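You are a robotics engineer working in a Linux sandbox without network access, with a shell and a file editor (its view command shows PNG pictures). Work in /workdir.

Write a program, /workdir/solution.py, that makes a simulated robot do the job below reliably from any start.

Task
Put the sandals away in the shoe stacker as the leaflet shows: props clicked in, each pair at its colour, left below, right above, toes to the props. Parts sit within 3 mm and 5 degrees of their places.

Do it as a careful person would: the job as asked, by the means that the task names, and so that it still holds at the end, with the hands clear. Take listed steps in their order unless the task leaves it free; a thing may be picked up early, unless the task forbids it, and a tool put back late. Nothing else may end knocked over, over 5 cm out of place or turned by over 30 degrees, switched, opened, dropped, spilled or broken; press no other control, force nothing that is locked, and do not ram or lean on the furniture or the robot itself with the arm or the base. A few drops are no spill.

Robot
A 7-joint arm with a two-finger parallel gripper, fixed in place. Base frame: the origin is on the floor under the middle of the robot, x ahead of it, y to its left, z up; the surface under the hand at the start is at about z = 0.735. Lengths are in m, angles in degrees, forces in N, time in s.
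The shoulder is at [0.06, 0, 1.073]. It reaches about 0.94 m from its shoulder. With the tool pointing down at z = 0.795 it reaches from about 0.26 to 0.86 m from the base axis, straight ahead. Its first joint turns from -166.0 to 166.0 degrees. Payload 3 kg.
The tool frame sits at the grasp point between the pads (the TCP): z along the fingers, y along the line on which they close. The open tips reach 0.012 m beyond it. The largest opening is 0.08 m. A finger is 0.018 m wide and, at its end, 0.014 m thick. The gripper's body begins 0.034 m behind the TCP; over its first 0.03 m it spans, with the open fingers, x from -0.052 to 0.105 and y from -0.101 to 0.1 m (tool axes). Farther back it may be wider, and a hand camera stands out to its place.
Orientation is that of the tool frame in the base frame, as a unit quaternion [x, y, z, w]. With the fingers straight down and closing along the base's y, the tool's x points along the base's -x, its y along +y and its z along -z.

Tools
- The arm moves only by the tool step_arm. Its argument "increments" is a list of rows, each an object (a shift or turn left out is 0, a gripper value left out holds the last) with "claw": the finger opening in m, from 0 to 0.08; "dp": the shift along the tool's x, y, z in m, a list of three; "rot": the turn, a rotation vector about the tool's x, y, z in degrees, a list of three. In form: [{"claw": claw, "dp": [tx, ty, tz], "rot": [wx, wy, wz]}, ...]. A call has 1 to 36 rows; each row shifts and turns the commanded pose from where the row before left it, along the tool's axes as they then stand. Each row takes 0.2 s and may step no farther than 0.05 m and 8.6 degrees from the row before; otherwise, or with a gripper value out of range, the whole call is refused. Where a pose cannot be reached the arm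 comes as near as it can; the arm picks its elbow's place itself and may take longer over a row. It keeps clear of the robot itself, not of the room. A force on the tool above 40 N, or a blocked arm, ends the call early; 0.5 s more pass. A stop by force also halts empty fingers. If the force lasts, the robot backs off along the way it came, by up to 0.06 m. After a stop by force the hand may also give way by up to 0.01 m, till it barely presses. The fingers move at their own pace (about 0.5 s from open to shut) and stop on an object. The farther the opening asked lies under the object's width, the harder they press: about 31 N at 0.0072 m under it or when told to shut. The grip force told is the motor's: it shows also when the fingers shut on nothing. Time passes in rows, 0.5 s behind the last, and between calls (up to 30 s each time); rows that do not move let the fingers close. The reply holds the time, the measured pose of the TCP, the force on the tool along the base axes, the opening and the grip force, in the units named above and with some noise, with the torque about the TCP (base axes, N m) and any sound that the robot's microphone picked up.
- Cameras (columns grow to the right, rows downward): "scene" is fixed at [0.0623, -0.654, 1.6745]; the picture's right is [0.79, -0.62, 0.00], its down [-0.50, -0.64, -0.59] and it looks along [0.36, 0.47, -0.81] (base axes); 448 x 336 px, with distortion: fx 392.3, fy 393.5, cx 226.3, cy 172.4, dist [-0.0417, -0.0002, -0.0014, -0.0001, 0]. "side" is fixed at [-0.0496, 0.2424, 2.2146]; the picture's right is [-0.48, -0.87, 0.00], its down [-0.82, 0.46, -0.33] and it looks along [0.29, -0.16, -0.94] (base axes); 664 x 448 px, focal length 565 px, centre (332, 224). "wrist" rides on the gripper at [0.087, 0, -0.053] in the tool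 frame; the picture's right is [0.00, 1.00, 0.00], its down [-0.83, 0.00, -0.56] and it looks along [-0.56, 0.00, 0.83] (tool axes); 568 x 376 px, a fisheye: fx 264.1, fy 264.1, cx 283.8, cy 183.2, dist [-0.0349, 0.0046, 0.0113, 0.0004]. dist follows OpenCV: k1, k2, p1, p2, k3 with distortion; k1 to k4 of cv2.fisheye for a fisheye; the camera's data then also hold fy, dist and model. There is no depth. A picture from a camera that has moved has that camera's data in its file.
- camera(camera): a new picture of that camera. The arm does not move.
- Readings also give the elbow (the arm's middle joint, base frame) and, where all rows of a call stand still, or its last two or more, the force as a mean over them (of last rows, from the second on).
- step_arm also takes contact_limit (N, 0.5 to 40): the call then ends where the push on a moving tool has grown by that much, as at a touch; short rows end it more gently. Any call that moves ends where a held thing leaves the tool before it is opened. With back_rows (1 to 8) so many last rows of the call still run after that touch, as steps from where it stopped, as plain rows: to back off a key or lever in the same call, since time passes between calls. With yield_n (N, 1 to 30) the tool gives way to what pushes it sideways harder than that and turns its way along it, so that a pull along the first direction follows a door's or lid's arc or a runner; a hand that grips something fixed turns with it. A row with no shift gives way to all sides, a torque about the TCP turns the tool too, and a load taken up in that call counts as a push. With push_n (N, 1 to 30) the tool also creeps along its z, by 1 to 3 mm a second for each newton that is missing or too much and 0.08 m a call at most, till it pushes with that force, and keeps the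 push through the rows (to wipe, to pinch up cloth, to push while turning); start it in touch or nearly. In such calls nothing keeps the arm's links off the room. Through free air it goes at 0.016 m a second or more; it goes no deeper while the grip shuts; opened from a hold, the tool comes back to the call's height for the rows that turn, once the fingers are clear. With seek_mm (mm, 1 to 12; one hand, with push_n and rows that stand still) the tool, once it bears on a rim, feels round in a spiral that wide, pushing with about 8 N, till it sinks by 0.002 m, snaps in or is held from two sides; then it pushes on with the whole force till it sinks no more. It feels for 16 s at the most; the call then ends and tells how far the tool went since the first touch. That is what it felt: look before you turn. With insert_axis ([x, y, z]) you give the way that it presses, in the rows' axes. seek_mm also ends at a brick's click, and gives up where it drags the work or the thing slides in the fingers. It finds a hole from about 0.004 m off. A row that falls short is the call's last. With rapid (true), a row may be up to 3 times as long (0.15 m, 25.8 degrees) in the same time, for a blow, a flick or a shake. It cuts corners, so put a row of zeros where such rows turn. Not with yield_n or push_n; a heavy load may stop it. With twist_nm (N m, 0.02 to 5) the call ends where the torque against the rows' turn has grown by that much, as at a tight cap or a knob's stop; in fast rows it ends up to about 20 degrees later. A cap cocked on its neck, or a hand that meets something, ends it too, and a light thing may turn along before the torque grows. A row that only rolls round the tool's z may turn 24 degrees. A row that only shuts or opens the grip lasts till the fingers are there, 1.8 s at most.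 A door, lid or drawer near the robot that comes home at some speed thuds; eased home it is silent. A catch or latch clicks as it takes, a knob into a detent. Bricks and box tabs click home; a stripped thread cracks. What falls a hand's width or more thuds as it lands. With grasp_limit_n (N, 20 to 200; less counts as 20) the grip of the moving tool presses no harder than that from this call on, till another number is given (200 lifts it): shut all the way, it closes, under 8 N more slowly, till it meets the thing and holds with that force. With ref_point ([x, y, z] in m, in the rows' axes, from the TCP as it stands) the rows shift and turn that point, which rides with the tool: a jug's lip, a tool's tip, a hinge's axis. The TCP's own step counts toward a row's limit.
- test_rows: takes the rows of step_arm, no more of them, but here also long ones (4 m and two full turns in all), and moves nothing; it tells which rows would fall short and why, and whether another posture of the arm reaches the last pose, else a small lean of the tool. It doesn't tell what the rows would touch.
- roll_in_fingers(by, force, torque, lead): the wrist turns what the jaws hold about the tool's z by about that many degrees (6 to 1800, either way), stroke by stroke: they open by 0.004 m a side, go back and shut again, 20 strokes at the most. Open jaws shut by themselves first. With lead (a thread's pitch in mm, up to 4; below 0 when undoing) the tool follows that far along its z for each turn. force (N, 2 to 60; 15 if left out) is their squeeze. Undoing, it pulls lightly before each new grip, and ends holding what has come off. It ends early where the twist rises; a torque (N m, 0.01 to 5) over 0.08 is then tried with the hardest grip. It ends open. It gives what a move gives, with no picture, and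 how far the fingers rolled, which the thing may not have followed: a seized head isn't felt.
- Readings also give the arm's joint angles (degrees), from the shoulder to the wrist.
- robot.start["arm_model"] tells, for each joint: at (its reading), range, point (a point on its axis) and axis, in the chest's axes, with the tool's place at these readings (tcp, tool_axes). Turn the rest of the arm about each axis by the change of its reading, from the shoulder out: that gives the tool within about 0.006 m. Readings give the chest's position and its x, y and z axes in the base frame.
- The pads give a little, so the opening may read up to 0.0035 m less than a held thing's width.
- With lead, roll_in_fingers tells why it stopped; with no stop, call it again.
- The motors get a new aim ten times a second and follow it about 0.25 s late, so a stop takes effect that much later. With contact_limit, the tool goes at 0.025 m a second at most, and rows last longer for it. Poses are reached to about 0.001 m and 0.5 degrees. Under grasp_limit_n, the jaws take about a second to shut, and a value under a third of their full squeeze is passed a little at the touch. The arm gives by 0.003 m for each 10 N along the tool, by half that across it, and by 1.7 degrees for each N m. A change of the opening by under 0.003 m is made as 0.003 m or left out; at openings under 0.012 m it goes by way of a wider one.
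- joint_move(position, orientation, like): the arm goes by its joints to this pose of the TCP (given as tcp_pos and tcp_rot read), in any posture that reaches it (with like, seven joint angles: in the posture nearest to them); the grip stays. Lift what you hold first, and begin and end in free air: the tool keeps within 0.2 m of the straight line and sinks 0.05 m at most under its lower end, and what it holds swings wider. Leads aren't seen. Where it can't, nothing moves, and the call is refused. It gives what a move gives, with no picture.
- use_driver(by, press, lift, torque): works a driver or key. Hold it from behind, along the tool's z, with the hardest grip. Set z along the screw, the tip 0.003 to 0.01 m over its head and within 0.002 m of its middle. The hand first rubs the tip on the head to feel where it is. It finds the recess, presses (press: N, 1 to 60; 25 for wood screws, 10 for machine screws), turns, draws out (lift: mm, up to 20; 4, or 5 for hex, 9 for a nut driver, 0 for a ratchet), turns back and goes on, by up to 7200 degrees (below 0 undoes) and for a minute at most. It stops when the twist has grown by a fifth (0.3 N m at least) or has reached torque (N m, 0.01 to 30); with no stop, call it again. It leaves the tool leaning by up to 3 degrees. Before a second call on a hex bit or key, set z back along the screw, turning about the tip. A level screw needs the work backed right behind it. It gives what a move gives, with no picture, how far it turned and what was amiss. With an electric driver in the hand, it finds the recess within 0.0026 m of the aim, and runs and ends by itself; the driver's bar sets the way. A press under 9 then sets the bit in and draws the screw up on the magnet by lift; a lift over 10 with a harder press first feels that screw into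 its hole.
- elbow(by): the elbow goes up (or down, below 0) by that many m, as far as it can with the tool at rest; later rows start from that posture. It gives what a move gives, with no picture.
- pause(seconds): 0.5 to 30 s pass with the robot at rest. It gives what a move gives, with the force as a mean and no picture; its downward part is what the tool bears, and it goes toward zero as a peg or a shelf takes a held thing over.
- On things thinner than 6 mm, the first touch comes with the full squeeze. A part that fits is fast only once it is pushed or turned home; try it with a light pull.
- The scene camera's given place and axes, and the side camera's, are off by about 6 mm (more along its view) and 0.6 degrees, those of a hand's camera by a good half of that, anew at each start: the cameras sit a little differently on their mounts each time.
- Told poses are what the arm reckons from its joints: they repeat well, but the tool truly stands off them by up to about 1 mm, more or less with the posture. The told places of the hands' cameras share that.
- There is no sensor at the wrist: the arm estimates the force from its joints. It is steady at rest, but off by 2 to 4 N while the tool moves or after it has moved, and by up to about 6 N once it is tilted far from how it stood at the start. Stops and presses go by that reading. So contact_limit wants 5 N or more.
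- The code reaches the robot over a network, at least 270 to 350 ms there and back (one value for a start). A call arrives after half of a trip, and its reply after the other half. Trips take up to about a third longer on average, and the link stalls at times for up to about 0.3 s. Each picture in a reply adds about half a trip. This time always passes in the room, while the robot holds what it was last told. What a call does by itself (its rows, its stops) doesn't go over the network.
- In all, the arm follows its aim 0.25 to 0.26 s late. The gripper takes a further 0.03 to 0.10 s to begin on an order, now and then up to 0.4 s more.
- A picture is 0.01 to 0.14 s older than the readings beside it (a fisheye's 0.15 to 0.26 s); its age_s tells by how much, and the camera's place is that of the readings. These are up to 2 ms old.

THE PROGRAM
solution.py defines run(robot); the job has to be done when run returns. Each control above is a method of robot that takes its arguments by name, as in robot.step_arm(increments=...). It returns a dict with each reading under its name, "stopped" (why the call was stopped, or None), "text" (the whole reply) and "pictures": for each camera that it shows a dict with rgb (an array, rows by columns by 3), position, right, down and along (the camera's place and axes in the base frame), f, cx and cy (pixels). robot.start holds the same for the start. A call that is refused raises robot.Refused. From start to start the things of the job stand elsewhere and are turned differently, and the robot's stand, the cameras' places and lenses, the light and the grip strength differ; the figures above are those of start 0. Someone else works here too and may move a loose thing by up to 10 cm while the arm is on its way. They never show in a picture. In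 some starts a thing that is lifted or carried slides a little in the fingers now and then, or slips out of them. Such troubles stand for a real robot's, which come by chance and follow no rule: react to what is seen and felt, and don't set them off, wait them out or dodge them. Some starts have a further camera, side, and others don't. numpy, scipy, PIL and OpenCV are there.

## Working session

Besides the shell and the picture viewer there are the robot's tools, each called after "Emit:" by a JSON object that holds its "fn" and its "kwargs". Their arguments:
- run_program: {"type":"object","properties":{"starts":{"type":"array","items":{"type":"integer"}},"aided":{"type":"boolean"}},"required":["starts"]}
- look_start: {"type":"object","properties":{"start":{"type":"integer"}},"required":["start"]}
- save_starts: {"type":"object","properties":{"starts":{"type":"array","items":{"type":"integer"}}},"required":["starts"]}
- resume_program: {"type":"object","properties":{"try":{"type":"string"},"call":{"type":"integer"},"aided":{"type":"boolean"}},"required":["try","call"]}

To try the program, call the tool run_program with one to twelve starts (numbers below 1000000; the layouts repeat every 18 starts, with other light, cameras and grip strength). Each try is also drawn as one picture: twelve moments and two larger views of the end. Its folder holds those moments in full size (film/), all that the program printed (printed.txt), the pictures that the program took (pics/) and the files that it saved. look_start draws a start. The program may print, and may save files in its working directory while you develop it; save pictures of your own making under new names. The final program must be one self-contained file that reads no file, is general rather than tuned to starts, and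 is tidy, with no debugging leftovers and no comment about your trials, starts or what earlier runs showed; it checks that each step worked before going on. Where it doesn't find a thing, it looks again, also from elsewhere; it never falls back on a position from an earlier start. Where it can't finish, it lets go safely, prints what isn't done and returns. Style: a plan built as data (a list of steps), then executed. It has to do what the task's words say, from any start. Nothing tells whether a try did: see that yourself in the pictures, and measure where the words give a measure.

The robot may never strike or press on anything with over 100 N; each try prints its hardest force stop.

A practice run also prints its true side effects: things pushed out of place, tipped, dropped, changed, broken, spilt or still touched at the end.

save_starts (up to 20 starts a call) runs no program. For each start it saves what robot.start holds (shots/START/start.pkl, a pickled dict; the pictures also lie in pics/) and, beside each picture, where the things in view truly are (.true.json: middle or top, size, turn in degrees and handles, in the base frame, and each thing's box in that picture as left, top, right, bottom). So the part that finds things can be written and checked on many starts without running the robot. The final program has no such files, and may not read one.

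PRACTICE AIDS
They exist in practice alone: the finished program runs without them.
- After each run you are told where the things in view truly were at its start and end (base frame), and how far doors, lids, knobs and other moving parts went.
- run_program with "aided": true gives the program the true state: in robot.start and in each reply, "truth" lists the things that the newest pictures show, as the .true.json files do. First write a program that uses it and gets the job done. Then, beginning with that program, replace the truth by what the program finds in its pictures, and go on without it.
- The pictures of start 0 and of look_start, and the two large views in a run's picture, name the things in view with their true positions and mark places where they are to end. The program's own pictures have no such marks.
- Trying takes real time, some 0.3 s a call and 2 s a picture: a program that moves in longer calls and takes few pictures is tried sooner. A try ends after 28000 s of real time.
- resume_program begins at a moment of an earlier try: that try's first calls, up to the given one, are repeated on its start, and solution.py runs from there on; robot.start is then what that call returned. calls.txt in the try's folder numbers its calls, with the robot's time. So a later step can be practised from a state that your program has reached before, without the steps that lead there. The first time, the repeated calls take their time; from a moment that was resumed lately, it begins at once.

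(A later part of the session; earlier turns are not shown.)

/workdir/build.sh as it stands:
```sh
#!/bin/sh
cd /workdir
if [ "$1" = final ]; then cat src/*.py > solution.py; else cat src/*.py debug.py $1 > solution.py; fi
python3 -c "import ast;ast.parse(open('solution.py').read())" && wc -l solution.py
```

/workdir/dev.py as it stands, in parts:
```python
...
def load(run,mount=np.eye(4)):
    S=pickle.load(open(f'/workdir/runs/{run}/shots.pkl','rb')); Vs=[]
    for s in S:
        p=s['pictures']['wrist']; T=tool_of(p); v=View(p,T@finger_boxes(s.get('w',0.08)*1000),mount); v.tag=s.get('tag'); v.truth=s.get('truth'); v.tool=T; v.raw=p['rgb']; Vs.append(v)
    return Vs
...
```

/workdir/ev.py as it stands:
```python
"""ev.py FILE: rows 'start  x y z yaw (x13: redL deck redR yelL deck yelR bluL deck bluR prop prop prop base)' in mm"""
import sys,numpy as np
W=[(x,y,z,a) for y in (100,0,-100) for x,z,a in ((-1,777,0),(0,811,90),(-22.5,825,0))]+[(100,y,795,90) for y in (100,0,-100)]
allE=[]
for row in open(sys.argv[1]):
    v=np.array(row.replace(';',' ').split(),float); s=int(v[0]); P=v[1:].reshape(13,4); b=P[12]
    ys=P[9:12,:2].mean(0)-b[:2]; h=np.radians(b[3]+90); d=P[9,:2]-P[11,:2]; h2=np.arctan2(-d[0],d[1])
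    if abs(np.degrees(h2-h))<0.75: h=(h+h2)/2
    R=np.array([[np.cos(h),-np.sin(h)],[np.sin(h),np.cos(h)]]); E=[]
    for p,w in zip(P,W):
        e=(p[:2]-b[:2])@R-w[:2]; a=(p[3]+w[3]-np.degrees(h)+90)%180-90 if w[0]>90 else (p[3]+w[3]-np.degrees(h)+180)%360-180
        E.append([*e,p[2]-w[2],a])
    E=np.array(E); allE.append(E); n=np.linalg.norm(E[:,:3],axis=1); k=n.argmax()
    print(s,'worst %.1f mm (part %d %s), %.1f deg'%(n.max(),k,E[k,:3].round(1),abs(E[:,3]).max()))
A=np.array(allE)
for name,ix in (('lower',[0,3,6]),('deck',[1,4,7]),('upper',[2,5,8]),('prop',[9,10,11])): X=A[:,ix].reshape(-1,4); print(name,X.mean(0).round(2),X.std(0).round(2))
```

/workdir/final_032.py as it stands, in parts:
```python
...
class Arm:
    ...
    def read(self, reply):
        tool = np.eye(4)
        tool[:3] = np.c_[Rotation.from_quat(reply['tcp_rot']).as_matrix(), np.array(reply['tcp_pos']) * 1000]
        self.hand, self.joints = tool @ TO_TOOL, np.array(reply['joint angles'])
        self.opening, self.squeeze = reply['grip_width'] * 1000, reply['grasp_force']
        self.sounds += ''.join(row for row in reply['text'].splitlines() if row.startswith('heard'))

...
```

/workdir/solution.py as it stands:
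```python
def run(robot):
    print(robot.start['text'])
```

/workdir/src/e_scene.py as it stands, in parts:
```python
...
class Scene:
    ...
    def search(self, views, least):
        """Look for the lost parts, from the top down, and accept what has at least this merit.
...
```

Emit:
{"fn": "resume_program", "kwargs": {"try": "032_start263", "call": 268}}

```text
start 263: the program ran to its end; ended at 525 s after 0 calls; force stops 0; side effects: beach blue r is still touched; picture: runs/034_start263/film.png
truly, at the start (base frame, m): red beach sandal middle [0.645, -0.394, 0.763], turned -175.0 degrees; stacker deck middle [0.547, 0.258, 0.753], turned -90.0 degrees; red beach sandal middle [0.497, 0.4, 0.763], turned -87.0 degrees; yellow beach sandal middle [0.366, 0.429, 0.763], turned -48.0 degrees; stacker deck middle [0.367, 0.082, 0.753], turned -180.0 degrees; yellow beach sandal middle [0.362, -0.326, 0.763], turned 89.0 degrees; blue beach sandal middle [0.736, 0.38, 0.759], turned 155.0 degrees; stacker deck middle [0.547, -0.174, 0.753], turned -90.0 degrees; blue beach sandal middle [0.497, -0.316, 0.763], turned 91.0 degrees; deck prop middle [0.367, 0.254, 0.78], turned 0.0 degrees; deck prop middle [0.367, -0.093, 0.78], turned 0.0 degrees; deck prop middle [0.367, -0.168, 0.78], turned 0.0 degrees; stacker base middle [0.547, 0.042, 0.763], turned -90.0 degrees; grey work board middle [0.497, 0.042, 0.739], turned -90.0 degrees
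truly, at the end (base frame, m): red beach sandal middle [0.547, 0.14, 0.777], turned -1.0 degrees; stacker deck middle [0.548, 0.14, 0.811], turned -90.0 degrees; red beach sandal middle [0.527, 0.139, 0.825], turned 0.0 degrees; yellow beach sandal middle [0.546, 0.041, 0.777], turned -1.0 degrees; stacker deck middle [0.547, 0.043, 0.815], turned -92.0 degrees; yellow beach sandal middle [0.525, 0.044, 0.829], turned -1.0 degrees; blue beach sandal middle [0.546, -0.061, 0.777], turned 0.0 degrees; stacker deck middle [0.546, -0.06, 0.811], turned -90.0 degrees; blue beach sandal middle [0.522, -0.059, 0.867], turned -1.0 degrees; deck prop middle [0.648, 0.139, 0.795], turned -91.0 degrees; deck prop middle [0.647, 0.039, 0.795], turned 89.0 degrees; deck prop middle [0.646, -0.061, 0.795], turned -91.0 degrees; stacker base middle [0.547, 0.04, 0.763], turned -91.0 degrees; grey work board middle [0.497, 0.042, 0.739], turned -90.0 degrees; stacker leaflet middle [0.837, 0.052, 0.868], turned -103.0 degrees
time: 524.7
tcp_pos: [0.5023, -0.0603, 0.8604]
tcp_rot: [0.003, 0.994, -0.006, 0.113]
ft_force: [0.1, 2.1, 1.1]
moment: [-0.14, 0.16, 0.02]
grip_width: 0.0339
grasp_force: 13.0
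joint angles: [-14.0, 5.6, 6.5, 155.6, 3.6, 5.8, -10.8]
elbow: [0.1712, -0.018, 1.379]
joints allow a turn about the tool's z of: [140.0, -250.0]
chest position: [-0.0001, 0.0002, 1.0729]
chest axes: [[1.0, 0.0, 0.0], [0.0, 1.0, -0.0001], [0.0, 0.0001, 1.0]]
```

```bash
cd /workdir && ./build.sh && cat lg.sh
```

```text
1722 solution.py
#!/bin/sh
# lg.sh RUN : the outline of a run's log
grep -v "   sight\|       \|   base\|   load\|settled\|force on the tool changed\|^\[.*\] search" /workdir/runs/$1/log.txt | cut -c1-${2:-170}
```

Emit:
{"fn": "run_program", "kwargs": {"starts": [272,273,274,275,276,277,278,279,280,281,282,283], "aided": false}}

```text
start 272: the program ran to its end; ended at 860 s after 437 calls; force stops 0; side effects: none; picture: runs/035_start272/film.png
truly, at the start (base frame, m): red beach sandal middle [0.594, -0.42, 0.763], turned -84.0 degrees; stacker deck middle [0.497, 0.208, 0.753], turned -90.0 degrees; red beach sandal middle [0.447, 0.425, 0.763], turned 117.0 degrees; yellow beach sandal middle [0.29, 0.342, 0.763], turned -78.0 degrees; stacker deck middle [0.317, 0.032, 0.753], turned 180.0 degrees; yellow beach sandal middle [0.323, -0.385, 0.763], turned 65.0 degrees; blue beach sandal middle [0.562, 0.35, 0.763], turned -88.0 degrees; stacker deck middle [0.497, -0.224, 0.753], turned -90.0 degrees; blue beach sandal middle [0.447, -0.366, 0.763], turned 91.0 degrees; deck prop middle [0.317, 0.204, 0.78], turned 0.0 degrees; deck prop middle [0.317, -0.143, 0.78], turned 0.0 degrees; deck prop middle [0.317, -0.218, 0.78], turned 0.0 degrees; stacker base middle [0.497, -0.008, 0.763], turned -90.0 degrees; grey work board middle [0.447, -0.008, 0.739], turned -90.0 degrees
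truly, at the end (base frame, m): red beach sandal middle [0.496, 0.092, 0.777], turned -1.0 degrees; stacker deck middle [0.497, 0.092, 0.811], turned -90.0 degrees; red beach sandal middle [0.475, 0.091, 0.825], turned -1.0 degrees; yellow beach sandal middle [0.497, -0.008, 0.777], turned -1.0 degrees; stacker deck middle [0.498, -0.008, 0.811], turned -90.0 degrees; yellow beach sandal middle [0.473, -0.007, 0.825], turned 1.0 degrees; blue beach sandal middle [0.495, -0.108, 0.777], turned -1.0 degrees; stacker deck middle [0.497, -0.108, 0.811], turned -90.0 degrees; blue beach sandal middle [0.475, -0.109, 0.825], turned 0.0 degrees; deck prop middle [0.597, 0.092, 0.795], turned -90.0 degrees; deck prop middle [0.597, -0.008, 0.795], turned 90.0 degrees; deck prop middle [0.597, -0.108, 0.795], turned -90.0 degrees; stacker base middle [0.497, -0.008, 0.763], turned -90.0 degrees; grey work board middle [0.447, -0.008, 0.739], turned -90.0 degrees
Looking again: it slipped out of the fingers
Looking again: it slipped out of the fingers
Looking again: the fingers met something at the deck
calls 437 pics 100 time 859.3

start 273: the program ran to its end; ended at 937 s after 470 calls; force stops 0; side effects: none; picture: runs/035_start273/film.png
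truly, at the start (base frame, m): red beach sandal middle [0.714, 0.282, 0.763], turned -166.0 degrees; stacker deck middle [0.24, 0.605, 0.753], turned -45.0 degrees; red beach sandal middle [0.078, 0.688, 0.763], turned 132.0 degrees; yellow beach sandal middle [0.011, 0.563, 0.763], turned -74.0 degrees; stacker deck middle [0.237, 0.353, 0.753], turned -135.0 degrees; yellow beach sandal middle [0.535, 0.088, 0.763], turned 129.0 degrees; blue beach sandal middle [0.185, 0.751, 0.763], turned -43.0 degrees; stacker deck middle [0.545, 0.299, 0.753], turned -45.0 degrees; blue beach sandal middle [0.61, 0.163, 0.763], turned 136.0 degrees; deck prop middle [0.115, 0.474, 0.78], turned 45.0 degrees; deck prop middle [0.361, 0.229, 0.78], turned 45.0 degrees; deck prop middle [0.414, 0.176, 0.78], turned 45.0 degrees; stacker base middle [0.392, 0.452, 0.763], turned -45.0 degrees; grey work board middle [0.357, 0.416, 0.739], turned -45.0 degrees; stacker leaflet middle [0.57, 0.616, 0.868], turned -45.0 degrees
truly, at the end (base frame, m): red beach sandal middle [0.322, 0.521, 0.777], turned 44.0 degrees; stacker deck middle [0.322, 0.524, 0.811], turned -45.0 degrees; red beach sandal middle [0.305, 0.506, 0.825], turned 45.0 degrees; yellow beach sandal middle [0.392, 0.451, 0.777], turned 45.0 degrees; stacker deck middle [0.392, 0.453, 0.811], turned -45.0 degrees; yellow beach sandal middle [0.375, 0.436, 0.825], turned 46.0 degrees; blue beach sandal middle [0.463, 0.381, 0.777], turned 46.0 degrees; stacker deck middle [0.463, 0.382, 0.811], turned -45.0 degrees; blue beach sandal middle [0.447, 0.367, 0.825], turned 45.0 degrees; deck prop middle [0.393, 0.594, 0.795], turned -45.0 degrees; deck prop middle [0.463, 0.523, 0.795], turned -45.0 degrees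; deck prop middle [0.534, 0.452, 0.795], turned -45.0 degrees; stacker base middle [0.392, 0.453, 0.763], turned -45.0 degrees; grey work board middle [0.357, 0.417, 0.739], turned -45.0 degrees
Looking again: the right yellow sandal has shifted too far in the fingers
Looking again: it slipped out of the fingers
Looking again: it slipped out of the fingers
calls 470 pics 107 time 936.0

start 274: the program ran to its end; ended at 655 s after 353 calls; force stops 0; side effects: none; picture: runs/035_start274/film.png
truly, at the start (base frame, m): red beach sandal middle [0.732, 0.302, 0.763], turned -136.0 degrees; stacker deck middle [0.275, 0.64, 0.753], turned -45.0 degrees; red beach sandal middle [0.139, 0.705, 0.763], turned -42.0 degrees; yellow beach sandal middle [-0.013, 0.672, 0.763], turned -1.0 degrees; stacker deck middle [0.272, 0.388, 0.753], turned -135.0 degrees; yellow beach sandal middle [0.608, 0.078, 0.763], turned 158.0 degrees; blue beach sandal middle [0.22, 0.786, 0.763], turned -43.0 degrees; stacker deck middle [0.581, 0.334, 0.753], turned -45.0 degrees; blue beach sandal middle [0.645, 0.199, 0.763], turned 136.0 degrees; deck prop middle [0.151, 0.51, 0.78], turned 45.0 degrees; deck prop middle [0.396, 0.264, 0.78], turned 45.0 degrees; deck prop middle [0.449, 0.211, 0.78], turned 45.0 degrees; grey work board middle [0.392, 0.452, 0.739], turned -45.0 degrees; stacker base middle [0.428, 0.487, 0.763], turned -45.0 degrees
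truly, at the end (base frame, m): red beach sandal middle [0.357, 0.558, 0.777], turned 45.0 degrees; stacker deck middle [0.359, 0.56, 0.812], turned -45.0 degrees; red beach sandal middle [0.342, 0.542, 0.825], turned 45.0 degrees; yellow beach sandal middle [0.428, 0.487, 0.777], turned 45.0 degrees; stacker deck middle [0.428, 0.488, 0.811], turned -45.0 degrees; yellow beach sandal middle [0.411, 0.471, 0.825], turned 45.0 degrees; blue beach sandal middle [0.499, 0.416, 0.777], turned 46.0 degrees; stacker deck middle [0.5, 0.418, 0.812], turned -45.0 degrees; blue beach sandal middle [0.484, 0.402, 0.825], turned 45.0 degrees; deck prop middle [0.428, 0.629, 0.795], turned -45.0 degrees; deck prop middle [0.499, 0.558, 0.795], turned 135.0 degrees; deck prop middle [0.57, 0.488, 0.795], turned 135.0 degrees; stacker base middle [0.428, 0.488, 0.763], turned -45.0 degrees; grey work board middle [0.393, 0.452, 0.739], turned -45.0 degrees
calls 353 pics 77 time 654.0

start 275: the program ran to its end; ended at 620 s after 348 calls; force stops 0; side effects: none; picture: runs/035_start275/film.png
truly, at the start (base frame, m): red beach sandal middle [0.62, -0.324, 0.763], turned -99.0 degrees; stacker deck middle [0.547, 0.258, 0.753], turned -90.0 degrees; red beach sandal middle [0.486, 0.37, 0.763], turned 32.0 degrees; yellow beach sandal middle [0.34, 0.462, 0.763], turned 96.0 degrees; stacker deck middle [0.366, 0.098, 0.753], turned 5.0 degrees; yellow beach sandal middle [0.398, -0.35, 0.763], turned 82.0 degrees; blue beach sandal middle [0.627, 0.381, 0.763], turned 90.0 degrees; stacker deck middle [0.547, -0.174, 0.753], turned -90.0 degrees; blue beach sandal middle [0.497, -0.316, 0.763], turned 91.0 degrees; deck prop middle [0.367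, 0.254, 0.78], turned 0.0 degrees; deck prop middle [0.367, -0.093, 0.78], turned 0.0 degrees; deck prop middle [0.367, -0.168, 0.78], turned 0.0 degrees; stacker base middle [0.547, 0.042, 0.763], turned -90.0 degrees; grey work board middle [0.497, 0.042, 0.739], turned -90.0 degrees; stacker leaflet middle [0.837, 0.057, 0.868], turned -79.0 degrees
truly, at the end (base frame, m): red beach sandal middle [0.545, 0.141, 0.777], turned -1.0 degrees; stacker deck middle [0.547, 0.142, 0.811], turned -90.0 degrees; red beach sandal middle [0.523, 0.142, 0.825], turned 1.0 degrees; yellow beach sandal middle [0.546, 0.042, 0.777], turned 0.0 degrees; stacker deck middle [0.547, 0.043, 0.811], turned -90.0 degrees; yellow beach sandal middle [0.524, 0.043, 0.825], turned 1.0 degrees; blue beach sandal middle [0.546, -0.057, 0.777], turned 0.0 degrees; stacker deck middle [0.547, -0.057, 0.811], turned -90.0 degrees; blue beach sandal middle [0.524, -0.058, 0.825], turned 2.0 degrees; deck prop middle [0.647, 0.142, 0.795], turned -90.0 degrees; deck prop middle [0.647, 0.042, 0.795], turned 90.0 degrees; deck prop middle [0.647, -0.058, 0.795], turned -90.0 degrees; stacker base middle [0.547, 0.042, 0.763], turned -90.0 degrees; grey work board middle [0.497, 0.042, 0.739], turned -90.0 degrees
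Looking again: it slipped out of the fingers
calls 348 pics 78 time 619.0

start 276: the program ran to its end; ended at 532 s after 296 calls; force stops 0; side effects: none; picture: runs/035_start276/film.png
truly, at the start (base frame, m): red beach sandal middle [0.612, -0.342, 0.763], turned 57.0 degrees; stacker deck middle [0.547, 0.308, 0.753], turned -90.0 degrees; red beach sandal middle [0.515, 0.503, 0.763], turned -88.0 degrees; yellow beach sandal middle [0.369, 0.432, 0.763], turned 85.0 degrees; stacker deck middle [0.367, 0.132, 0.753], turned 180.0 degrees; yellow beach sandal middle [0.364, -0.303, 0.763], turned -144.0 degrees; blue beach sandal middle [0.612, 0.45, 0.763], turned -88.0 degrees; stacker deck middle [0.547, -0.124, 0.753], turned -90.0 degrees; blue beach sandal middle [0.497, -0.266, 0.763], turned 91.0 degrees; deck prop middle [0.367, 0.304, 0.78], turned 0.0 degrees; deck prop middle [0.367, -0.043, 0.78], turned 0.0 degrees; deck prop middle [0.367, -0.118, 0.78], turned 0.0 degrees; stacker base middle [0.547, 0.092, 0.763], turned -90.0 degrees; grey work board middle [0.497, 0.092, 0.739], turned -90.0 degrees; stacker leaflet middle [0.832, 0.075, 0.868], turned -84.0 degrees
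truly, at the end (base frame, m): red beach sandal middle [0.546, 0.193, 0.777], turned -1.0 degrees; stacker deck middle [0.547, 0.192, 0.811], turned -90.0 degrees; red beach sandal middle [0.525, 0.192, 0.825], turned 2.0 degrees; yellow beach sandal middle [0.546, 0.092, 0.777], turned -1.0 degrees; stacker deck middle [0.547, 0.093, 0.811], turned -90.0 degrees; yellow beach sandal middle [0.524, 0.093, 0.825], turned 2.0 degrees; blue beach sandal middle [0.546, -0.007, 0.777], turned 1.0 degrees; stacker deck middle [0.548, -0.008, 0.811], turned -90.0 degrees; blue beach sandal middle [0.526, -0.008, 0.825], turned 0.0 degrees; deck prop middle [0.647, 0.193, 0.795], turned -90.0 degrees; deck prop middle [0.647, 0.093, 0.795], turned -90.0 degrees; deck prop middle [0.648, -0.007, 0.795], turned 90.0 degrees; stacker base middle [0.547, 0.092, 0.763], turned -90.0 degrees; grey work board middle [0.497, 0.092, 0.739], turned -90.0 degrees
calls 296 pics 67 time 531.4

start 277: the program ran to its end; ended at 509 s after 288 calls; force stops 0; side effects: none; picture: runs/035_start277/film.png
truly, at the start (base frame, m): red beach sandal middle [0.612, -0.266, 0.763], turned 94.0 degrees; stacker deck middle [0.547, 0.308, 0.753], turned -90.0 degrees; red beach sandal middle [0.503, 0.527, 0.763], turned 101.0 degrees; yellow beach sandal middle [0.39, 0.533, 0.763], turned 81.0 degrees; stacker deck middle [0.371, 0.158, 0.753], turned -7.0 degrees; yellow beach sandal middle [0.382, -0.266, 0.763], turned 88.0 degrees; blue beach sandal middle [0.612, 0.45, 0.763], turned -88.0 degrees; stacker deck middle [0.547, -0.124, 0.753], turned -90.0 degrees; blue beach sandal middle [0.497, -0.266, 0.763], turned 91.0 degrees; deck prop middle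 [0.367, 0.304, 0.78], turned 0.0 degrees; deck prop middle [0.367, -0.043, 0.78], turned 0.0 degrees; deck prop middle [0.367, -0.118, 0.78], turned 0.0 degrees; grey work board middle [0.497, 0.092, 0.739], turned -90.0 degrees; stacker base middle [0.547, 0.092, 0.763], turned -90.0 degrees
truly, at the end (base frame, m): red beach sandal middle [0.546, 0.19, 0.777], turned -1.0 degrees; stacker deck middle [0.548, 0.19, 0.811], turned -90.0 degrees; red beach sandal middle [0.525, 0.19, 0.825], turned 0.0 degrees; yellow beach sandal middle [0.545, 0.09, 0.777], turned -1.0 degrees; stacker deck middle [0.547, 0.09, 0.811], turned -90.0 degrees; yellow beach sandal middle [0.524, 0.09, 0.825], turned 0.0 degrees; blue beach sandal middle [0.545, -0.01, 0.777], turned 0.0 degrees; stacker deck middle [0.546, -0.01, 0.811], turned -90.0 degrees; blue beach sandal middle [0.524, -0.01, 0.825], turned 0.0 degrees; deck prop middle [0.648, 0.189, 0.795], turned -91.0 degrees; deck prop middle [0.647, 0.089, 0.795], turned -90.0 degrees; deck prop middle [0.646, -0.011, 0.795], turned 89.0 degrees; stacker base middle [0.547, 0.09, 0.763], turned -90.0 degrees; grey work board middle [0.497, 0.092, 0.739], turned -90.0 degrees
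calls 288 pics 65 time 508.0

start 278: the program ran to its end; ended at 641 s after 322 calls; force stops 0; side effects: none; picture: runs/035_start278/film.png
truly, at the start (base frame, m): red beach sandal middle [0.762, 0.316, 0.763], turned 139.0 degrees; stacker deck middle [0.31, 0.675, 0.753], turned -45.0 degrees; red beach sandal middle [0.175, 0.741, 0.763], turned -42.0 degrees; yellow beach sandal middle [0.056, 0.663, 0.763], turned 108.0 degrees; stacker deck middle [0.308, 0.424, 0.753], turned -135.0 degrees; yellow beach sandal middle [0.617, 0.126, 0.763], turned -44.0 degrees; blue beach sandal middle [0.256, 0.821, 0.763], turned -43.0 degrees; stacker deck middle [0.616, 0.37, 0.753], turned -45.0 degrees; blue beach sandal middle [0.703, 0.221, 0.763], turned 117.0 degrees; deck prop middle [0.186, 0.545, 0.78], turned 45.0 degrees; deck prop middle [0.431, 0.3, 0.78], turned 45.0 degrees; deck prop middle [0.484, 0.247, 0.78], turned 45.0 degrees; grey work board middle [0.428, 0.487, 0.739], turned -45.0 degrees; stacker base middle [0.463, 0.523, 0.763], turned -45.0 degrees
truly, at the end (base frame, m): red beach sandal middle [0.392, 0.593, 0.777], turned 44.0 degrees; stacker deck middle [0.393, 0.594, 0.811], turned -45.0 degrees; red beach sandal middle [0.377, 0.578, 0.825], turned 46.0 degrees; yellow beach sandal middle [0.463, 0.521, 0.777], turned 45.0 degrees; stacker deck middle [0.464, 0.524, 0.811], turned -45.0 degrees; yellow beach sandal middle [0.448, 0.507, 0.825], turned 45.0 degrees; blue beach sandal middle [0.535, 0.452, 0.777], turned 45.0 degrees; stacker deck middle [0.535, 0.453, 0.811], turned -45.0 degrees; blue beach sandal middle [0.519, 0.439, 0.825], turned 45.0 degrees; deck prop middle [0.464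, 0.665, 0.795], turned -45.0 degrees; deck prop middle [0.534, 0.594, 0.795], turned -45.0 degrees; deck prop middle [0.605, 0.523, 0.795], turned 135.0 degrees; stacker base middle [0.464, 0.523, 0.763], turned -45.0 degrees; grey work board middle [0.428, 0.487, 0.739], turned -45.0 degrees
calls 322 pics 71 time 640.7

start 279: the program ran to its end; ended at 588 s after 324 calls; force stops 0; side effects: none; picture: runs/035_start279/film.png
truly, at the start (base frame, m): red beach sandal middle [0.685, 0.253, 0.763], turned 136.0 degrees; stacker deck middle [0.24, 0.605, 0.753], turned -45.0 degrees; red beach sandal middle [0.104, 0.67, 0.763], turned -42.0 degrees; yellow beach sandal middle [-0.008, 0.627, 0.763], turned 114.0 degrees; stacker deck middle [0.219, 0.366, 0.753], turned 44.0 degrees; yellow beach sandal middle [0.569, 0.088, 0.763], turned -49.0 degrees; blue beach sandal middle [0.185, 0.751, 0.763], turned -43.0 degrees; stacker deck middle [0.545, 0.299, 0.753], turned -45.0 degrees; blue beach sandal middle [0.619, 0.188, 0.763], turned 137.0 degrees; deck prop middle [0.115, 0.474, 0.78], turned 45.0 degrees; deck prop middle [0.361, 0.229, 0.78], turned 45.0 degrees; deck prop middle [0.414, 0.176, 0.78], turned 45.0 degrees; grey work board middle [0.357, 0.416, 0.739], turned -45.0 degrees; stacker base middle [0.392, 0.452, 0.763], turned -45.0 degrees; stacker leaflet middle [0.527, 0.685, 0.868], turned -47.0 degrees
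truly, at the end (base frame, m): red beach sandal middle [0.322, 0.522, 0.777], turned 44.0 degrees; stacker deck middle [0.323, 0.523, 0.811], turned -45.0 degrees; red beach sandal middle [0.306, 0.509, 0.825], turned 47.0 degrees; yellow beach sandal middle [0.393, 0.453, 0.777], turned 45.0 degrees; stacker deck middle [0.393, 0.454, 0.811], turned -45.0 degrees; yellow beach sandal middle [0.376, 0.437, 0.825], turned 45.0 degrees; blue beach sandal middle [0.464, 0.382, 0.777], turned 45.0 degrees; stacker deck middle [0.464, 0.382, 0.811], turned -45.0 degrees; blue beach sandal middle [0.447, 0.366, 0.825], turned 46.0 degrees; deck prop middle [0.393, 0.595, 0.795], turned -45.0 degrees; deck prop middle [0.464, 0.524, 0.795], turned -46.0 degrees; deck prop middle [0.534, 0.454, 0.795], turned -45.0 degrees; stacker base middle [0.393, 0.453, 0.763], turned -45.0 degrees; grey work board middle [0.357, 0.417, 0.739], turned -45.0 degrees
calls 324 pics 71 time 586.8

start 280: the program ran to its end; ended at 625 s after 340 calls; force stops 0; side effects: none; picture: runs/035_start280/film.png
truly, at the start (base frame, m): red beach sandal middle [0.666, 0.248, 0.763], turned 130.0 degrees; stacker deck middle [0.204, 0.64, 0.753], turned -45.0 degrees; red beach sandal middle [0.069, 0.705, 0.763], turned -42.0 degrees; yellow beach sandal middle [-0.013, 0.623, 0.763], turned -47.0 degrees; stacker deck middle [0.202, 0.388, 0.753], turned -135.0 degrees; yellow beach sandal middle [0.559, 0.098, 0.763], turned -41.0 degrees; blue beach sandal middle [0.222, 0.845, 0.759], turned -23.0 degrees; stacker deck middle [0.51, 0.334, 0.753], turned -45.0 degrees; blue beach sandal middle [0.575, 0.199, 0.763], turned 136.0 degrees; deck prop middle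 [0.08, 0.51, 0.78], turned 45.0 degrees; deck prop middle [0.325, 0.264, 0.78], turned 45.0 degrees; deck prop middle [0.378, 0.211, 0.78], turned 45.0 degrees; stacker base middle [0.357, 0.487, 0.763], turned -45.0 degrees; grey work board middle [0.322, 0.452, 0.739], turned -45.0 degrees
truly, at the end (base frame, m): red beach sandal middle [0.285, 0.557, 0.777], turned 44.0 degrees; stacker deck middle [0.286, 0.559, 0.811], turned -45.0 degrees; red beach sandal middle [0.271, 0.543, 0.825], turned 45.0 degrees; yellow beach sandal middle [0.356, 0.487, 0.777], turned 44.0 degrees; stacker deck middle [0.357, 0.488, 0.811], turned -45.0 degrees; yellow beach sandal middle [0.34, 0.473, 0.825], turned 45.0 degrees; blue beach sandal middle [0.427, 0.416, 0.777], turned 43.0 degrees; stacker deck middle [0.426, 0.418, 0.811], turned -45.0 degrees; blue beach sandal middle [0.41, 0.401, 0.825], turned 45.0 degrees; deck prop middle [0.357, 0.63, 0.795], turned -45.0 degrees; deck prop middle [0.427, 0.559, 0.795], turned 135.0 degrees; deck prop middle [0.498, 0.488, 0.795], turned 134.0 degrees; stacker base middle [0.356, 0.489, 0.763], turned -45.0 degrees; grey work board middle [0.322, 0.452, 0.739], turned -45.0 degrees; stacker leaflet middle [0.598, 0.612, 0.868], turned -41.0 degrees
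calls 340 pics 73 time 624.4

start 281: the program ran to its end; ended at 670 s after 374 calls; force stops 0; side effects: none; picture: runs/035_start281/film.png
truly, at the start (base frame, m): red beach sandal middle [0.645, -0.393, 0.763], turned -175.0 degrees; stacker deck middle [0.547, 0.258, 0.753], turned -90.0 degrees; red beach sandal middle [0.497, 0.4, 0.763], turned -87.0 degrees; yellow beach sandal middle [0.366, 0.429, 0.763], turned -48.0 degrees; stacker deck middle [0.367, 0.082, 0.753], turned -180.0 degrees; yellow beach sandal middle [0.362, -0.326, 0.763], turned 89.0 degrees; blue beach sandal middle [0.735, 0.381, 0.759], turned 155.0 degrees; stacker deck middle [0.547, -0.174, 0.753], turned -90.0 degrees; blue beach sandal middle [0.497, -0.316, 0.763], turned 91.0 degrees; deck prop middle [0.367, 0.254, 0.78], turned 0.0 degrees; deck prop middle [0.367, -0.093, 0.78], turned 0.0 degrees; deck prop middle [0.367, -0.168, 0.78], turned 0.0 degrees; stacker base middle [0.547, 0.042, 0.763], turned -90.0 degrees; grey work board middle [0.497, 0.042, 0.739], turned -90.0 degrees; stacker leaflet middle [0.837, 0.052, 0.868], turned -103.0 degrees
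truly, at the end (base frame, m): red beach sandal middle [0.546, 0.141, 0.777], turned 0.0 degrees; stacker deck middle [0.547, 0.142, 0.811], turned -90.0 degrees; red beach sandal middle [0.525, 0.142, 0.825], turned 0.0 degrees; yellow beach sandal middle [0.546, 0.043, 0.777], turned -1.0 degrees; stacker deck middle [0.548, 0.043, 0.811], turned -90.0 degrees; yellow beach sandal middle [0.525, 0.043, 0.825], turned 1.0 degrees; blue beach sandal middle [0.546, -0.057, 0.777], turned -1.0 degrees; stacker deck middle [0.547, -0.057, 0.811], turned -90.0 degrees; blue beach sandal middle [0.524, -0.057, 0.825], turned 1.0 degrees; deck prop middle [0.647, 0.143, 0.795], turned -91.0 degrees; deck prop middle [0.647, 0.043, 0.795], turned 90.0 degrees; deck prop middle [0.647, -0.057, 0.795], turned 90.0 degrees; stacker base middle [0.547, 0.042, 0.763], turned -90.0 degrees; grey work board middle [0.497, 0.042, 0.739], turned -90.0 degrees
Looking again: it slipped out of the fingers
calls 374 pics 85 time 669.7

start 282: the program ran to its end; ended at 692 s after 372 calls; force stops 0; side effects: none; picture: runs/035_start282/film.png
truly, at the start (base frame, m): red beach sandal middle [0.723, 0.338, 0.763], turned -167.0 degrees; stacker deck middle [0.24, 0.675, 0.753], turned -45.0 degrees; red beach sandal middle [0.104, 0.741, 0.763], turned -42.0 degrees; yellow beach sandal middle [0.022, 0.659, 0.763], turned -47.0 degrees; stacker deck middle [0.237, 0.424, 0.753], turned -135.0 degrees; yellow beach sandal middle [0.529, 0.153, 0.763], turned 133.0 degrees; blue beach sandal middle [0.185, 0.821, 0.763], turned -43.0 degrees; stacker deck middle [0.545, 0.37, 0.753], turned -45.0 degrees; blue beach sandal middle [0.61, 0.234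, 0.763], turned 136.0 degrees; deck prop middle [0.115, 0.545, 0.78], turned 45.0 degrees; deck prop middle [0.361, 0.3, 0.78], turned 45.0 degrees; deck prop middle [0.414, 0.247, 0.78], turned 45.0 degrees; grey work board middle [0.357, 0.487, 0.739], turned -45.0 degrees; stacker base middle [0.392, 0.523, 0.763], turned -45.0 degrees
truly, at the end (base frame, m): red beach sandal middle [0.323, 0.591, 0.777], turned 45.0 degrees; stacker deck middle [0.324, 0.592, 0.811], turned -45.0 degrees; red beach sandal middle [0.308, 0.575, 0.825], turned 45.0 degrees; yellow beach sandal middle [0.392, 0.521, 0.777], turned 45.0 degrees; stacker deck middle [0.395, 0.522, 0.811], turned -45.0 degrees; yellow beach sandal middle [0.378, 0.505, 0.825], turned 44.0 degrees; blue beach sandal middle [0.464, 0.448, 0.777], turned 43.0 degrees; stacker deck middle [0.464, 0.45, 0.811], turned -45.0 degrees; blue beach sandal middle [0.449, 0.435, 0.825], turned 45.0 degrees; deck prop middle [0.395, 0.663, 0.795], turned -45.0 degrees; deck prop middle [0.465, 0.591, 0.795], turned 134.0 degrees; deck prop middle [0.536, 0.52, 0.795], turned 135.0 degrees; stacker base middle [0.394, 0.521, 0.763], turned -45.0 degrees; grey work board middle [0.357, 0.487, 0.739], turned -45.0 degrees
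Looking again: it slipped out of the fingers
calls 372 pics 83 time 691.5

start 283: the program ran to its end; ended at 558 s after 301 calls; force stops 0; side effects: none; picture: runs/035_start283/film.png
truly, at the start (base frame, m): red beach sandal middle [0.692, 0.287, 0.763], turned 10.0 degrees; stacker deck middle [0.24, 0.605, 0.753], turned -45.0 degrees; red beach sandal middle [0.104, 0.67, 0.763], turned -42.0 degrees; yellow beach sandal middle [-0.003, 0.615, 0.763], turned 134.0 degrees; stacker deck middle [0.237, 0.353, 0.753], turned -135.0 degrees; yellow beach sandal middle [0.529, 0.082, 0.763], turned 133.0 degrees; blue beach sandal middle [0.185, 0.751, 0.763], turned -43.0 degrees; stacker deck middle [0.545, 0.299, 0.753], turned -45.0 degrees; blue beach sandal middle [0.61, 0.163, 0.763], turned 136.0 degrees; deck prop middle [0.115, 0.474, 0.78], turned 45.0 degrees; deck prop middle [0.361, 0.229, 0.78], turned 45.0 degrees; deck prop middle [0.414, 0.176, 0.78], turned 45.0 degrees; stacker base middle [0.392, 0.452, 0.763], turned -45.0 degrees; grey work board middle [0.357, 0.416, 0.739], turned -45.0 degrees; stacker leaflet middle [0.539, 0.685, 0.868], turned -40.0 degrees
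truly, at the end (base frame, m): red beach sandal middle [0.323, 0.52, 0.777], turned 44.0 degrees; stacker deck middle [0.324, 0.522, 0.811], turned -46.0 degrees; red beach sandal middle [0.308, 0.507, 0.825], turned 45.0 degrees; yellow beach sandal middle [0.394, 0.45, 0.777], turned 44.0 degrees; stacker deck middle [0.394, 0.451, 0.811], turned -46.0 degrees; yellow beach sandal middle [0.378, 0.434, 0.825], turned 44.0 degrees; blue beach sandal middle [0.463, 0.379, 0.777], turned 45.0 degrees; stacker deck middle [0.464, 0.38, 0.811], turned -45.0 degrees; blue beach sandal middle [0.447, 0.363, 0.825], turned 45.0 degrees; deck prop middle [0.395, 0.592, 0.795], turned -46.0 degrees; deck prop middle [0.465, 0.521, 0.795], turned -46.0 degrees; deck prop middle [0.535, 0.45, 0.795], turned -45.0 degrees; stacker base middle [0.394, 0.451, 0.763], turned -45.0 degrees; grey work board middle [0.357, 0.417, 0.739], turned -45.0 degrees
calls 301 pics 65 time 557.6
```

```bash
cd /workdir && cp final_032.py solution.py && cat > r035.txt <<'E'
272 496 92 777 -1; 497 92 811 -90; 475 91 825 -1; 497 -8 777 -1; 498 -8 811 -90; 473 -7 825 1; 495 -108 777 -1; 497 -108 811 -90; 475 -109 825 0; 597 92 795 -90; 597 -8 795 90; 597 -108 795 -90; 497 -8 763 -90
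273 322 521 777 44; 322 524 811 -45; 305 506 825 45; 392 451 777 45; 392 453 811 -45; 375 436 825 46; 463 381 777 46; 463 382 811 -45; 447 367 825 45; 393 594 795 -45; 463 523 795 -45; 534 452 795 -45; 392 453 763 -45
274 357 558 777 45; 359 560 812 -45; 342 542 825 45; 428 487 777 45; 428 488 811 -45; 411 471 825 45; 499 416 777 46; 500 418 812 -45; 484 402 825 45; 428 629 795 -45; 499 558 795 135; 570 488 795 135; 428 488 763 -45
275 545 141 777 -1; 547 142 811 -90; 523 142 825 1; 546 42 777 0; 547 43 811 -90; 524 43 825 1; 546 -57 777 0; 547 -57 811 -90; 524 -58 825 2; 647 142 795 -90; 647 42 795 90; 647 -58 795 -90; 547 42 763 -90
276 546 193 777 -1; 547 192 811 -90; 525 192 825 2; 546 92 777 -1; 547 93 811 -90; 524 93 825 2; 546 -7 777 1; 548 -8 811 -90; 526 -8 825 0; 647 193 795 -90; 647 93 795 -90; 648 -7 795 90; 547 92 763 -90
277 546 190 777 -1; 548 190 811 -90; 525 190 825 0; 545 90 777 -1; 547 90 811 -90; 524 90 825 0; 545 -10 777 0; 546 -10 811 -90; 524 -10 825 0; 648 189 795 -91; 647 89 795 -90; 646 -11 795 89; 547 90 763 -90
278 392 593 777 44; 393 594 811 -45; 377 578 825 46; 463 521 777 45; 464 524 811 -45; 448 507 825 45; 535 452 777 45; 535 453 811 -45; 519 439 825 45; 464 665 795 -45; 534 594 795 -45; 605 523 795 135; 464 523 763 -45
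279 322 522 777 44; 323 523 811 -45; 306 509 825 47; 393 453 777 45; 393 454 811 -45; 376 437 825 45; 464 382 777 45; 464 382 811 -45; 447 366 825 46; 393 595 795 -45; 464 524 795 -46; 534 454 795 -45; 393 453 763 -45
280 285 557 777 44; 286 559 811 -45; 271 543 825 45; 356 487 777 44; 357 488 811 -45; 340 473 825 45; 427 416 777 43; 426 418 811 -45; 410 401 825 45; 357 630 795 -45; 427 559 795 135; 498 488 795 134; 356 489 763 -45
281 546 141 777 0; 547 142 811 -90; 525 142 825 0; 546 43 777 -1; 548 43 811 -90; 525 43 825 1; 546 -57 777 -1; 547 -57 811 -90; 524 -57 825 1; 647 143 795 -91; 647 43 795 90; 647 -57 795 90; 547 42 763 -90
282 323 591 777 45; 324 592 811 -45; 308 575 825 45; 392 521 777 45; 395 522 811 -45; 378 505 825 44; 464 448 777 43; 464 450 811 -45; 449 435 825 45; 395 663 795 -45; 465 591 795 134; 536 520 795 135; 394 521 763 -45
283 323 520 777 44; 324 522 811 -46; 308 507 825 45; 394 450 777 44; 394 451 811 -46; 378 434 825 44; 463 379 777 45; 464 380 811 -45; 447 363 825 45; 395 592 795 -46; 465 521 795 -46; 535 450 795 -45; 394 451 763 -45
E
python3 ev.py r035.txt
python3 - <<'E'
import pickle,glob,numpy as np
for d in sorted(glob.glob('runs/035_start*')):
    tape=pickle.load(open(d+'/tape.pkl','rb'))
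    F=[(np.linalg.norm(r['ft_force']),i,n,{k:v for k,v in kw.items() if k!='increments'},(r['stopped'] or '')[:50]) for i,(n,kw,r) in enumerate(tape) if isinstance(r,dict) and 'ft_force' in r and n=='step_arm']
    free=[f for f in F if 'push_n' not in f[3] and 'contact_limit' not in f[3]]
    lim=[f for f in F if 'contact_limit' in f[3]]
    push=[f for f in F if 'push_n' in f[3]]
    print(d[-3:], *['%s %.0f@%d %s'%(nm,max(x)[0],max(x)[1],max(x)[3]) for nm,x in (('free',free),('feel',lim),('push',push)) if x], 'clicks', open(d+'/log.txt').read().count('click True True'))
E
grep -h -B6 "met something" runs/035_start272/log.txt | cut -c1-220
```

```text
272 worst 1.8 mm (part 5 [-1.5  1.   0. ]), 1.0 deg
273 worst 2.5 mm (part 0 [-0.6 -2.4  0. ]), 1.1 deg
274 worst 2.5 mm (part 1 [ 2.3 -0.3  1. ]), 0.9 deg
275 worst 1.5 mm (part 2 [-1.5  0.   0. ]), 2.0 deg
276 worst 1.3 mm (part 8 [1.3 0.1 0. ]), 1.9 deg
277 worst 1.0 mm (part 3 [-1. -0.  0.]), 0.7 deg
278 worst 2.7 mm (part 8 [2.2 1.7 0. ]), 1.1 deg
279 worst 1.3 mm (part 2 [0.6 1.1 0. ]), 2.0 deg
280 worst 2.1 mm (part 0 [-1.3 -1.7  0. ]), 1.9 deg
281 worst 1.4 mm (part 4 [1. 1. 0.]), 1.0 deg
282 worst 1.5 mm (part 3 [-0.4  1.4  0. ]), 1.8 deg
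283 worst 1.9 mm (part 8 [-1.9  0.2  0. ]), 0.8 deg
lower [-0.17 -0.35  0.   -0.44] [0.62 0.89 0.   0.71]
deck [0.28 0.06 0.06 0.01] [0.58 0.56 0.23 0.23]
upper [-0.17  0.04  0.    0.42] [0.94 0.73 0.   0.74]
prop [ 0.03 -0.04  0.   -0.16] [0.31 0.63 0.   0.38]
272 free 4@399 {} feel 6@116 {'contact_limit': 10} push 27@95 {'push_n': 25} clicks 3
273 free 4@433 {} feel 4@48 {'contact_limit': 10} push 27@49 {'push_n': 25} clicks 3
274 free 5@1 {} feel 5@221 {'contact_limit': 6} push 27@76 {'push_n': 25} clicks 3
275 free 4@75 {} feel 3@262 {'contact_limit': 6} push 27@48 {'push_n': 25} clicks 3
276 free 6@36 {} feel 4@89 {'contact_limit': 10} push 27@67 {'push_n': 25} clicks 3
277 free 3@176 {} feel 4@221 {'contact_limit': 6} push 28@67 {'push_n': 25} clicks 3
278 free 4@209 {} feel 5@97 {'contact_limit': 10} push 28@71 {'push_n': 25} clicks 3
279 free 4@184 {} feel 4@215 {'contact_limit': 6} push 26@68 {'push_n': 25} clicks 3
280 free 4@62 {} feel 5@45 {'contact_limit': 10} push 27@46 {'push_n': 25} clicks 3
281 free 4@336 {} feel 5@92 {'contact_limit': 10} push 28@45 {'push_n': 25} clicks 3
282 free 5@191 {} feel 4@253 {'contact_limit': 6} push 27@93 {'push_n': 25} clicks 3
283 free 4@230 {} feel 5@254 {'contact_limit': 6} push 27@45 {'push_n': 25} clicks 3
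[278 p63 552.9]  INSPECT deck yellow True [ 0.5 -0.4 -0.1  0.1  0.4  0.1]
[278 p63 552.9] STEP deck red
[278 p63 552.9]  approach deck [ -0.3 216.1 -14.6   0.2   0.    0.3] grip [-53.    0.   14.8  -0.  -12.    0. ] lean 12 74 strain 3.5
[281 p64 559.5]    sight deck share 0.97 n 264 merit 0.90 moved [ 0.2 -0.  -0.1 -0.2 -0.  -0. ] 
[285 p64 567.3]    >> step_arm ['stopped in row 12: the force on the tool changed by as much as was asked; the commanded pose now lies on the r'] F [-3.0, -0.3, 1.4]
[286 p64 568.7]    >> step_arm ['stopped in row 3: the force on the tool changed by as much as was asked; the commanded pose now lies on the ro'] F [-3.8, -0.3, 3.4]
[286 p64 568.7] TROUBLE <run_path>.Trouble: the fingers met something at the deck [444.3 209.3 765.7   0.1 -11.9   0.4] w 74.0
```

```bash
cd /workdir && grep -A26 "met something" runs/035_start272/log.txt | grep -E "deck|search" | cut -c1-170 | head -12; cat > t62.py <<'E'
import re,numpy as np,sys,io,contextlib
sys.argv=['ev.py','r035.txt']
with contextlib.redirect_stdout(io.StringIO()): exec(open('ev.py').read())
ix={'red':0,'yellow':3,'blue':6}; R=[]
for k,s in enumerate(range(272,284)):
    last={};redo=0
    for l in open(f'runs/035_start{s}/log.txt'):
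        m=re.search(r'INSPECT (.*) (red|yellow|blue) (True|False) \[(.*)\]',l)
        if m and m[1]!='prop':
            j=ix[m[2]]+(0 if m[1].startswith('left') else 1 if m[1]=='deck' else 2)
            last[j]=np.array(m[4].split(),float)
            if m[3]=='False': print(s,'redo',m[1],m[2],last[j])
    for j,v in last.items(): R.append([j,*v[:2],*A[k,j,:2]])
R=np.array(R)
for nm,r in (('lower',0),('deck',1),('upper',2)):
    X=R[R[:,0]%3==r]; d=X[:,3:5]-X[:,1:3]
    print(nm,'own',X[:,1:3].mean(0).round(2),X[:,1:3].std(0).round(2),'max',np.hypot(*X[:,1:3].T).max().round(1),'truth-own',d.mean(0).round(2),d.std(0).round(2))
for j in range(9):
    X=R[R[:,0]==j]; print(j,X[:,1:].mean(0).round(2))
E
python3 t62.py
```

```text
[286 p64 568.7] TROUBLE <run_path>.Trouble: the fingers met something at the deck [444.3 209.3 765.7   0.1 -11.9   0.4] w 74.0
[311 p72 607.4]    sight deck share 0.91 n 2211 merit 0.92 moved [-0.2  0.2 -0.6 -0.1 -0.2 -0.1] 
[311 p72 607.4]    sight deck share 0.07 n 1880 merit 0.15 moved [0.6 2.1 0.2 0.1 0.4 0.2] 
[311 p72 607.4]    sight deck share 0.82 n 1834 merit 0.86 moved [ 0.3 -0.  -0.2 -0.2 -0.  -0. ] 
[311 p72 607.4] search 12 29.3s
[311 p72 607.4]       deck (array([ 3.4, -0.4, 44.3,  0.1, 12.4,  0. ]), 'seated', '')
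[311 p72 607.4]       deck (array([   0.9, -216.3,  -15. ,    0. ,    0. ,   -0.2]), '', '')
[311 p72 607.4]       deck (array([ -7.6, 293.8, -14.7,   1.6,   0.1,   0.6]), '', '')
[311 p72 607.4] STEP deck red
[311 p72 607.4]  approach deck [ -7.6 293.8 -14.7   1.6   0.1   0.6] grip [-15.    0.   14.8  -0.  -12.    0. ] lean 12 74 strain 1.7
[314 p73 644.3]    sight deck share 0.92 n 268 merit 0.90 moved [-0.   0.1  0.5 -0.5  0.1 -0. ] 
274 redo left red sandal red [-1.9  1.7 -0.   0.2  0.5 -0.4]
274 redo left red sandal red [-1.6  1.7  0.2  0.   0.1 -0.4]
274 redo right red sandal red [ 0.   2.  -0.1 -0.2  0.1  0.3]
274 redo right red sandal red [ 0.6  2.1 -0.1 -0.3  0.3  0.1]
279 redo left yellow sandal yellow [-1.7 -1.2 -0.1 -0.  -0.6 -0.6]
279 redo left yellow sandal yellow [-1.9 -1.1 -0.4 -0.1 -0.1 -0.6]
280 redo deck blue [ 2.1  0.6 -0.1 -0.   0.1 -0. ]
280 redo deck blue [ 2.   0.8 -0.3  0.1  0.  -0.1]
281 redo right red sandal red [-1.8  0.8  0.2 -0.2  0.2  0.8]
281 redo right red sandal red [-1.8  0.8  0.2 -0.   0.2  0.8]
lower own [-0.29 -0.24] [0.7  0.61] max 1.8 truth-own [ 0.12 -0.11] [0.66 0.5 ]
deck own [0.07 0.02] [0.46 0.34] max 1.4 truth-own [0.21 0.04] [0.53 0.61]
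upper own [-0.43  0.11] [0.73 0.57] max 1.7 truth-own [ 0.26 -0.07] [0.78 0.45]
0 [-0.67 -0.43 -0.37 -0.61]
1 [ 0.08 -0.05  0.33 -0.23]
2 [-0.14 -0.11 -0.02 -0.34]
3 [-0.19 -0.05 -0.06 -0.21]
4 [0.09 0.15 0.4  0.25]
5 [-0.3   0.36 -0.64  0.31]
6 [-0.02 -0.23 -0.06 -0.23]
7 [ 0.05 -0.03  0.11  0.16]
8 [-0.85  0.08  0.14  0.15]
```

```bash
cd /workdir && ./build.sh final && md5sum solution.py final_032.py
```

```text
1619 solution.py
9c102422a7e3c6d41644d486396fe3dd  solution.py
9c102422a7e3c6d41644d486396fe3dd  final_032.py
```

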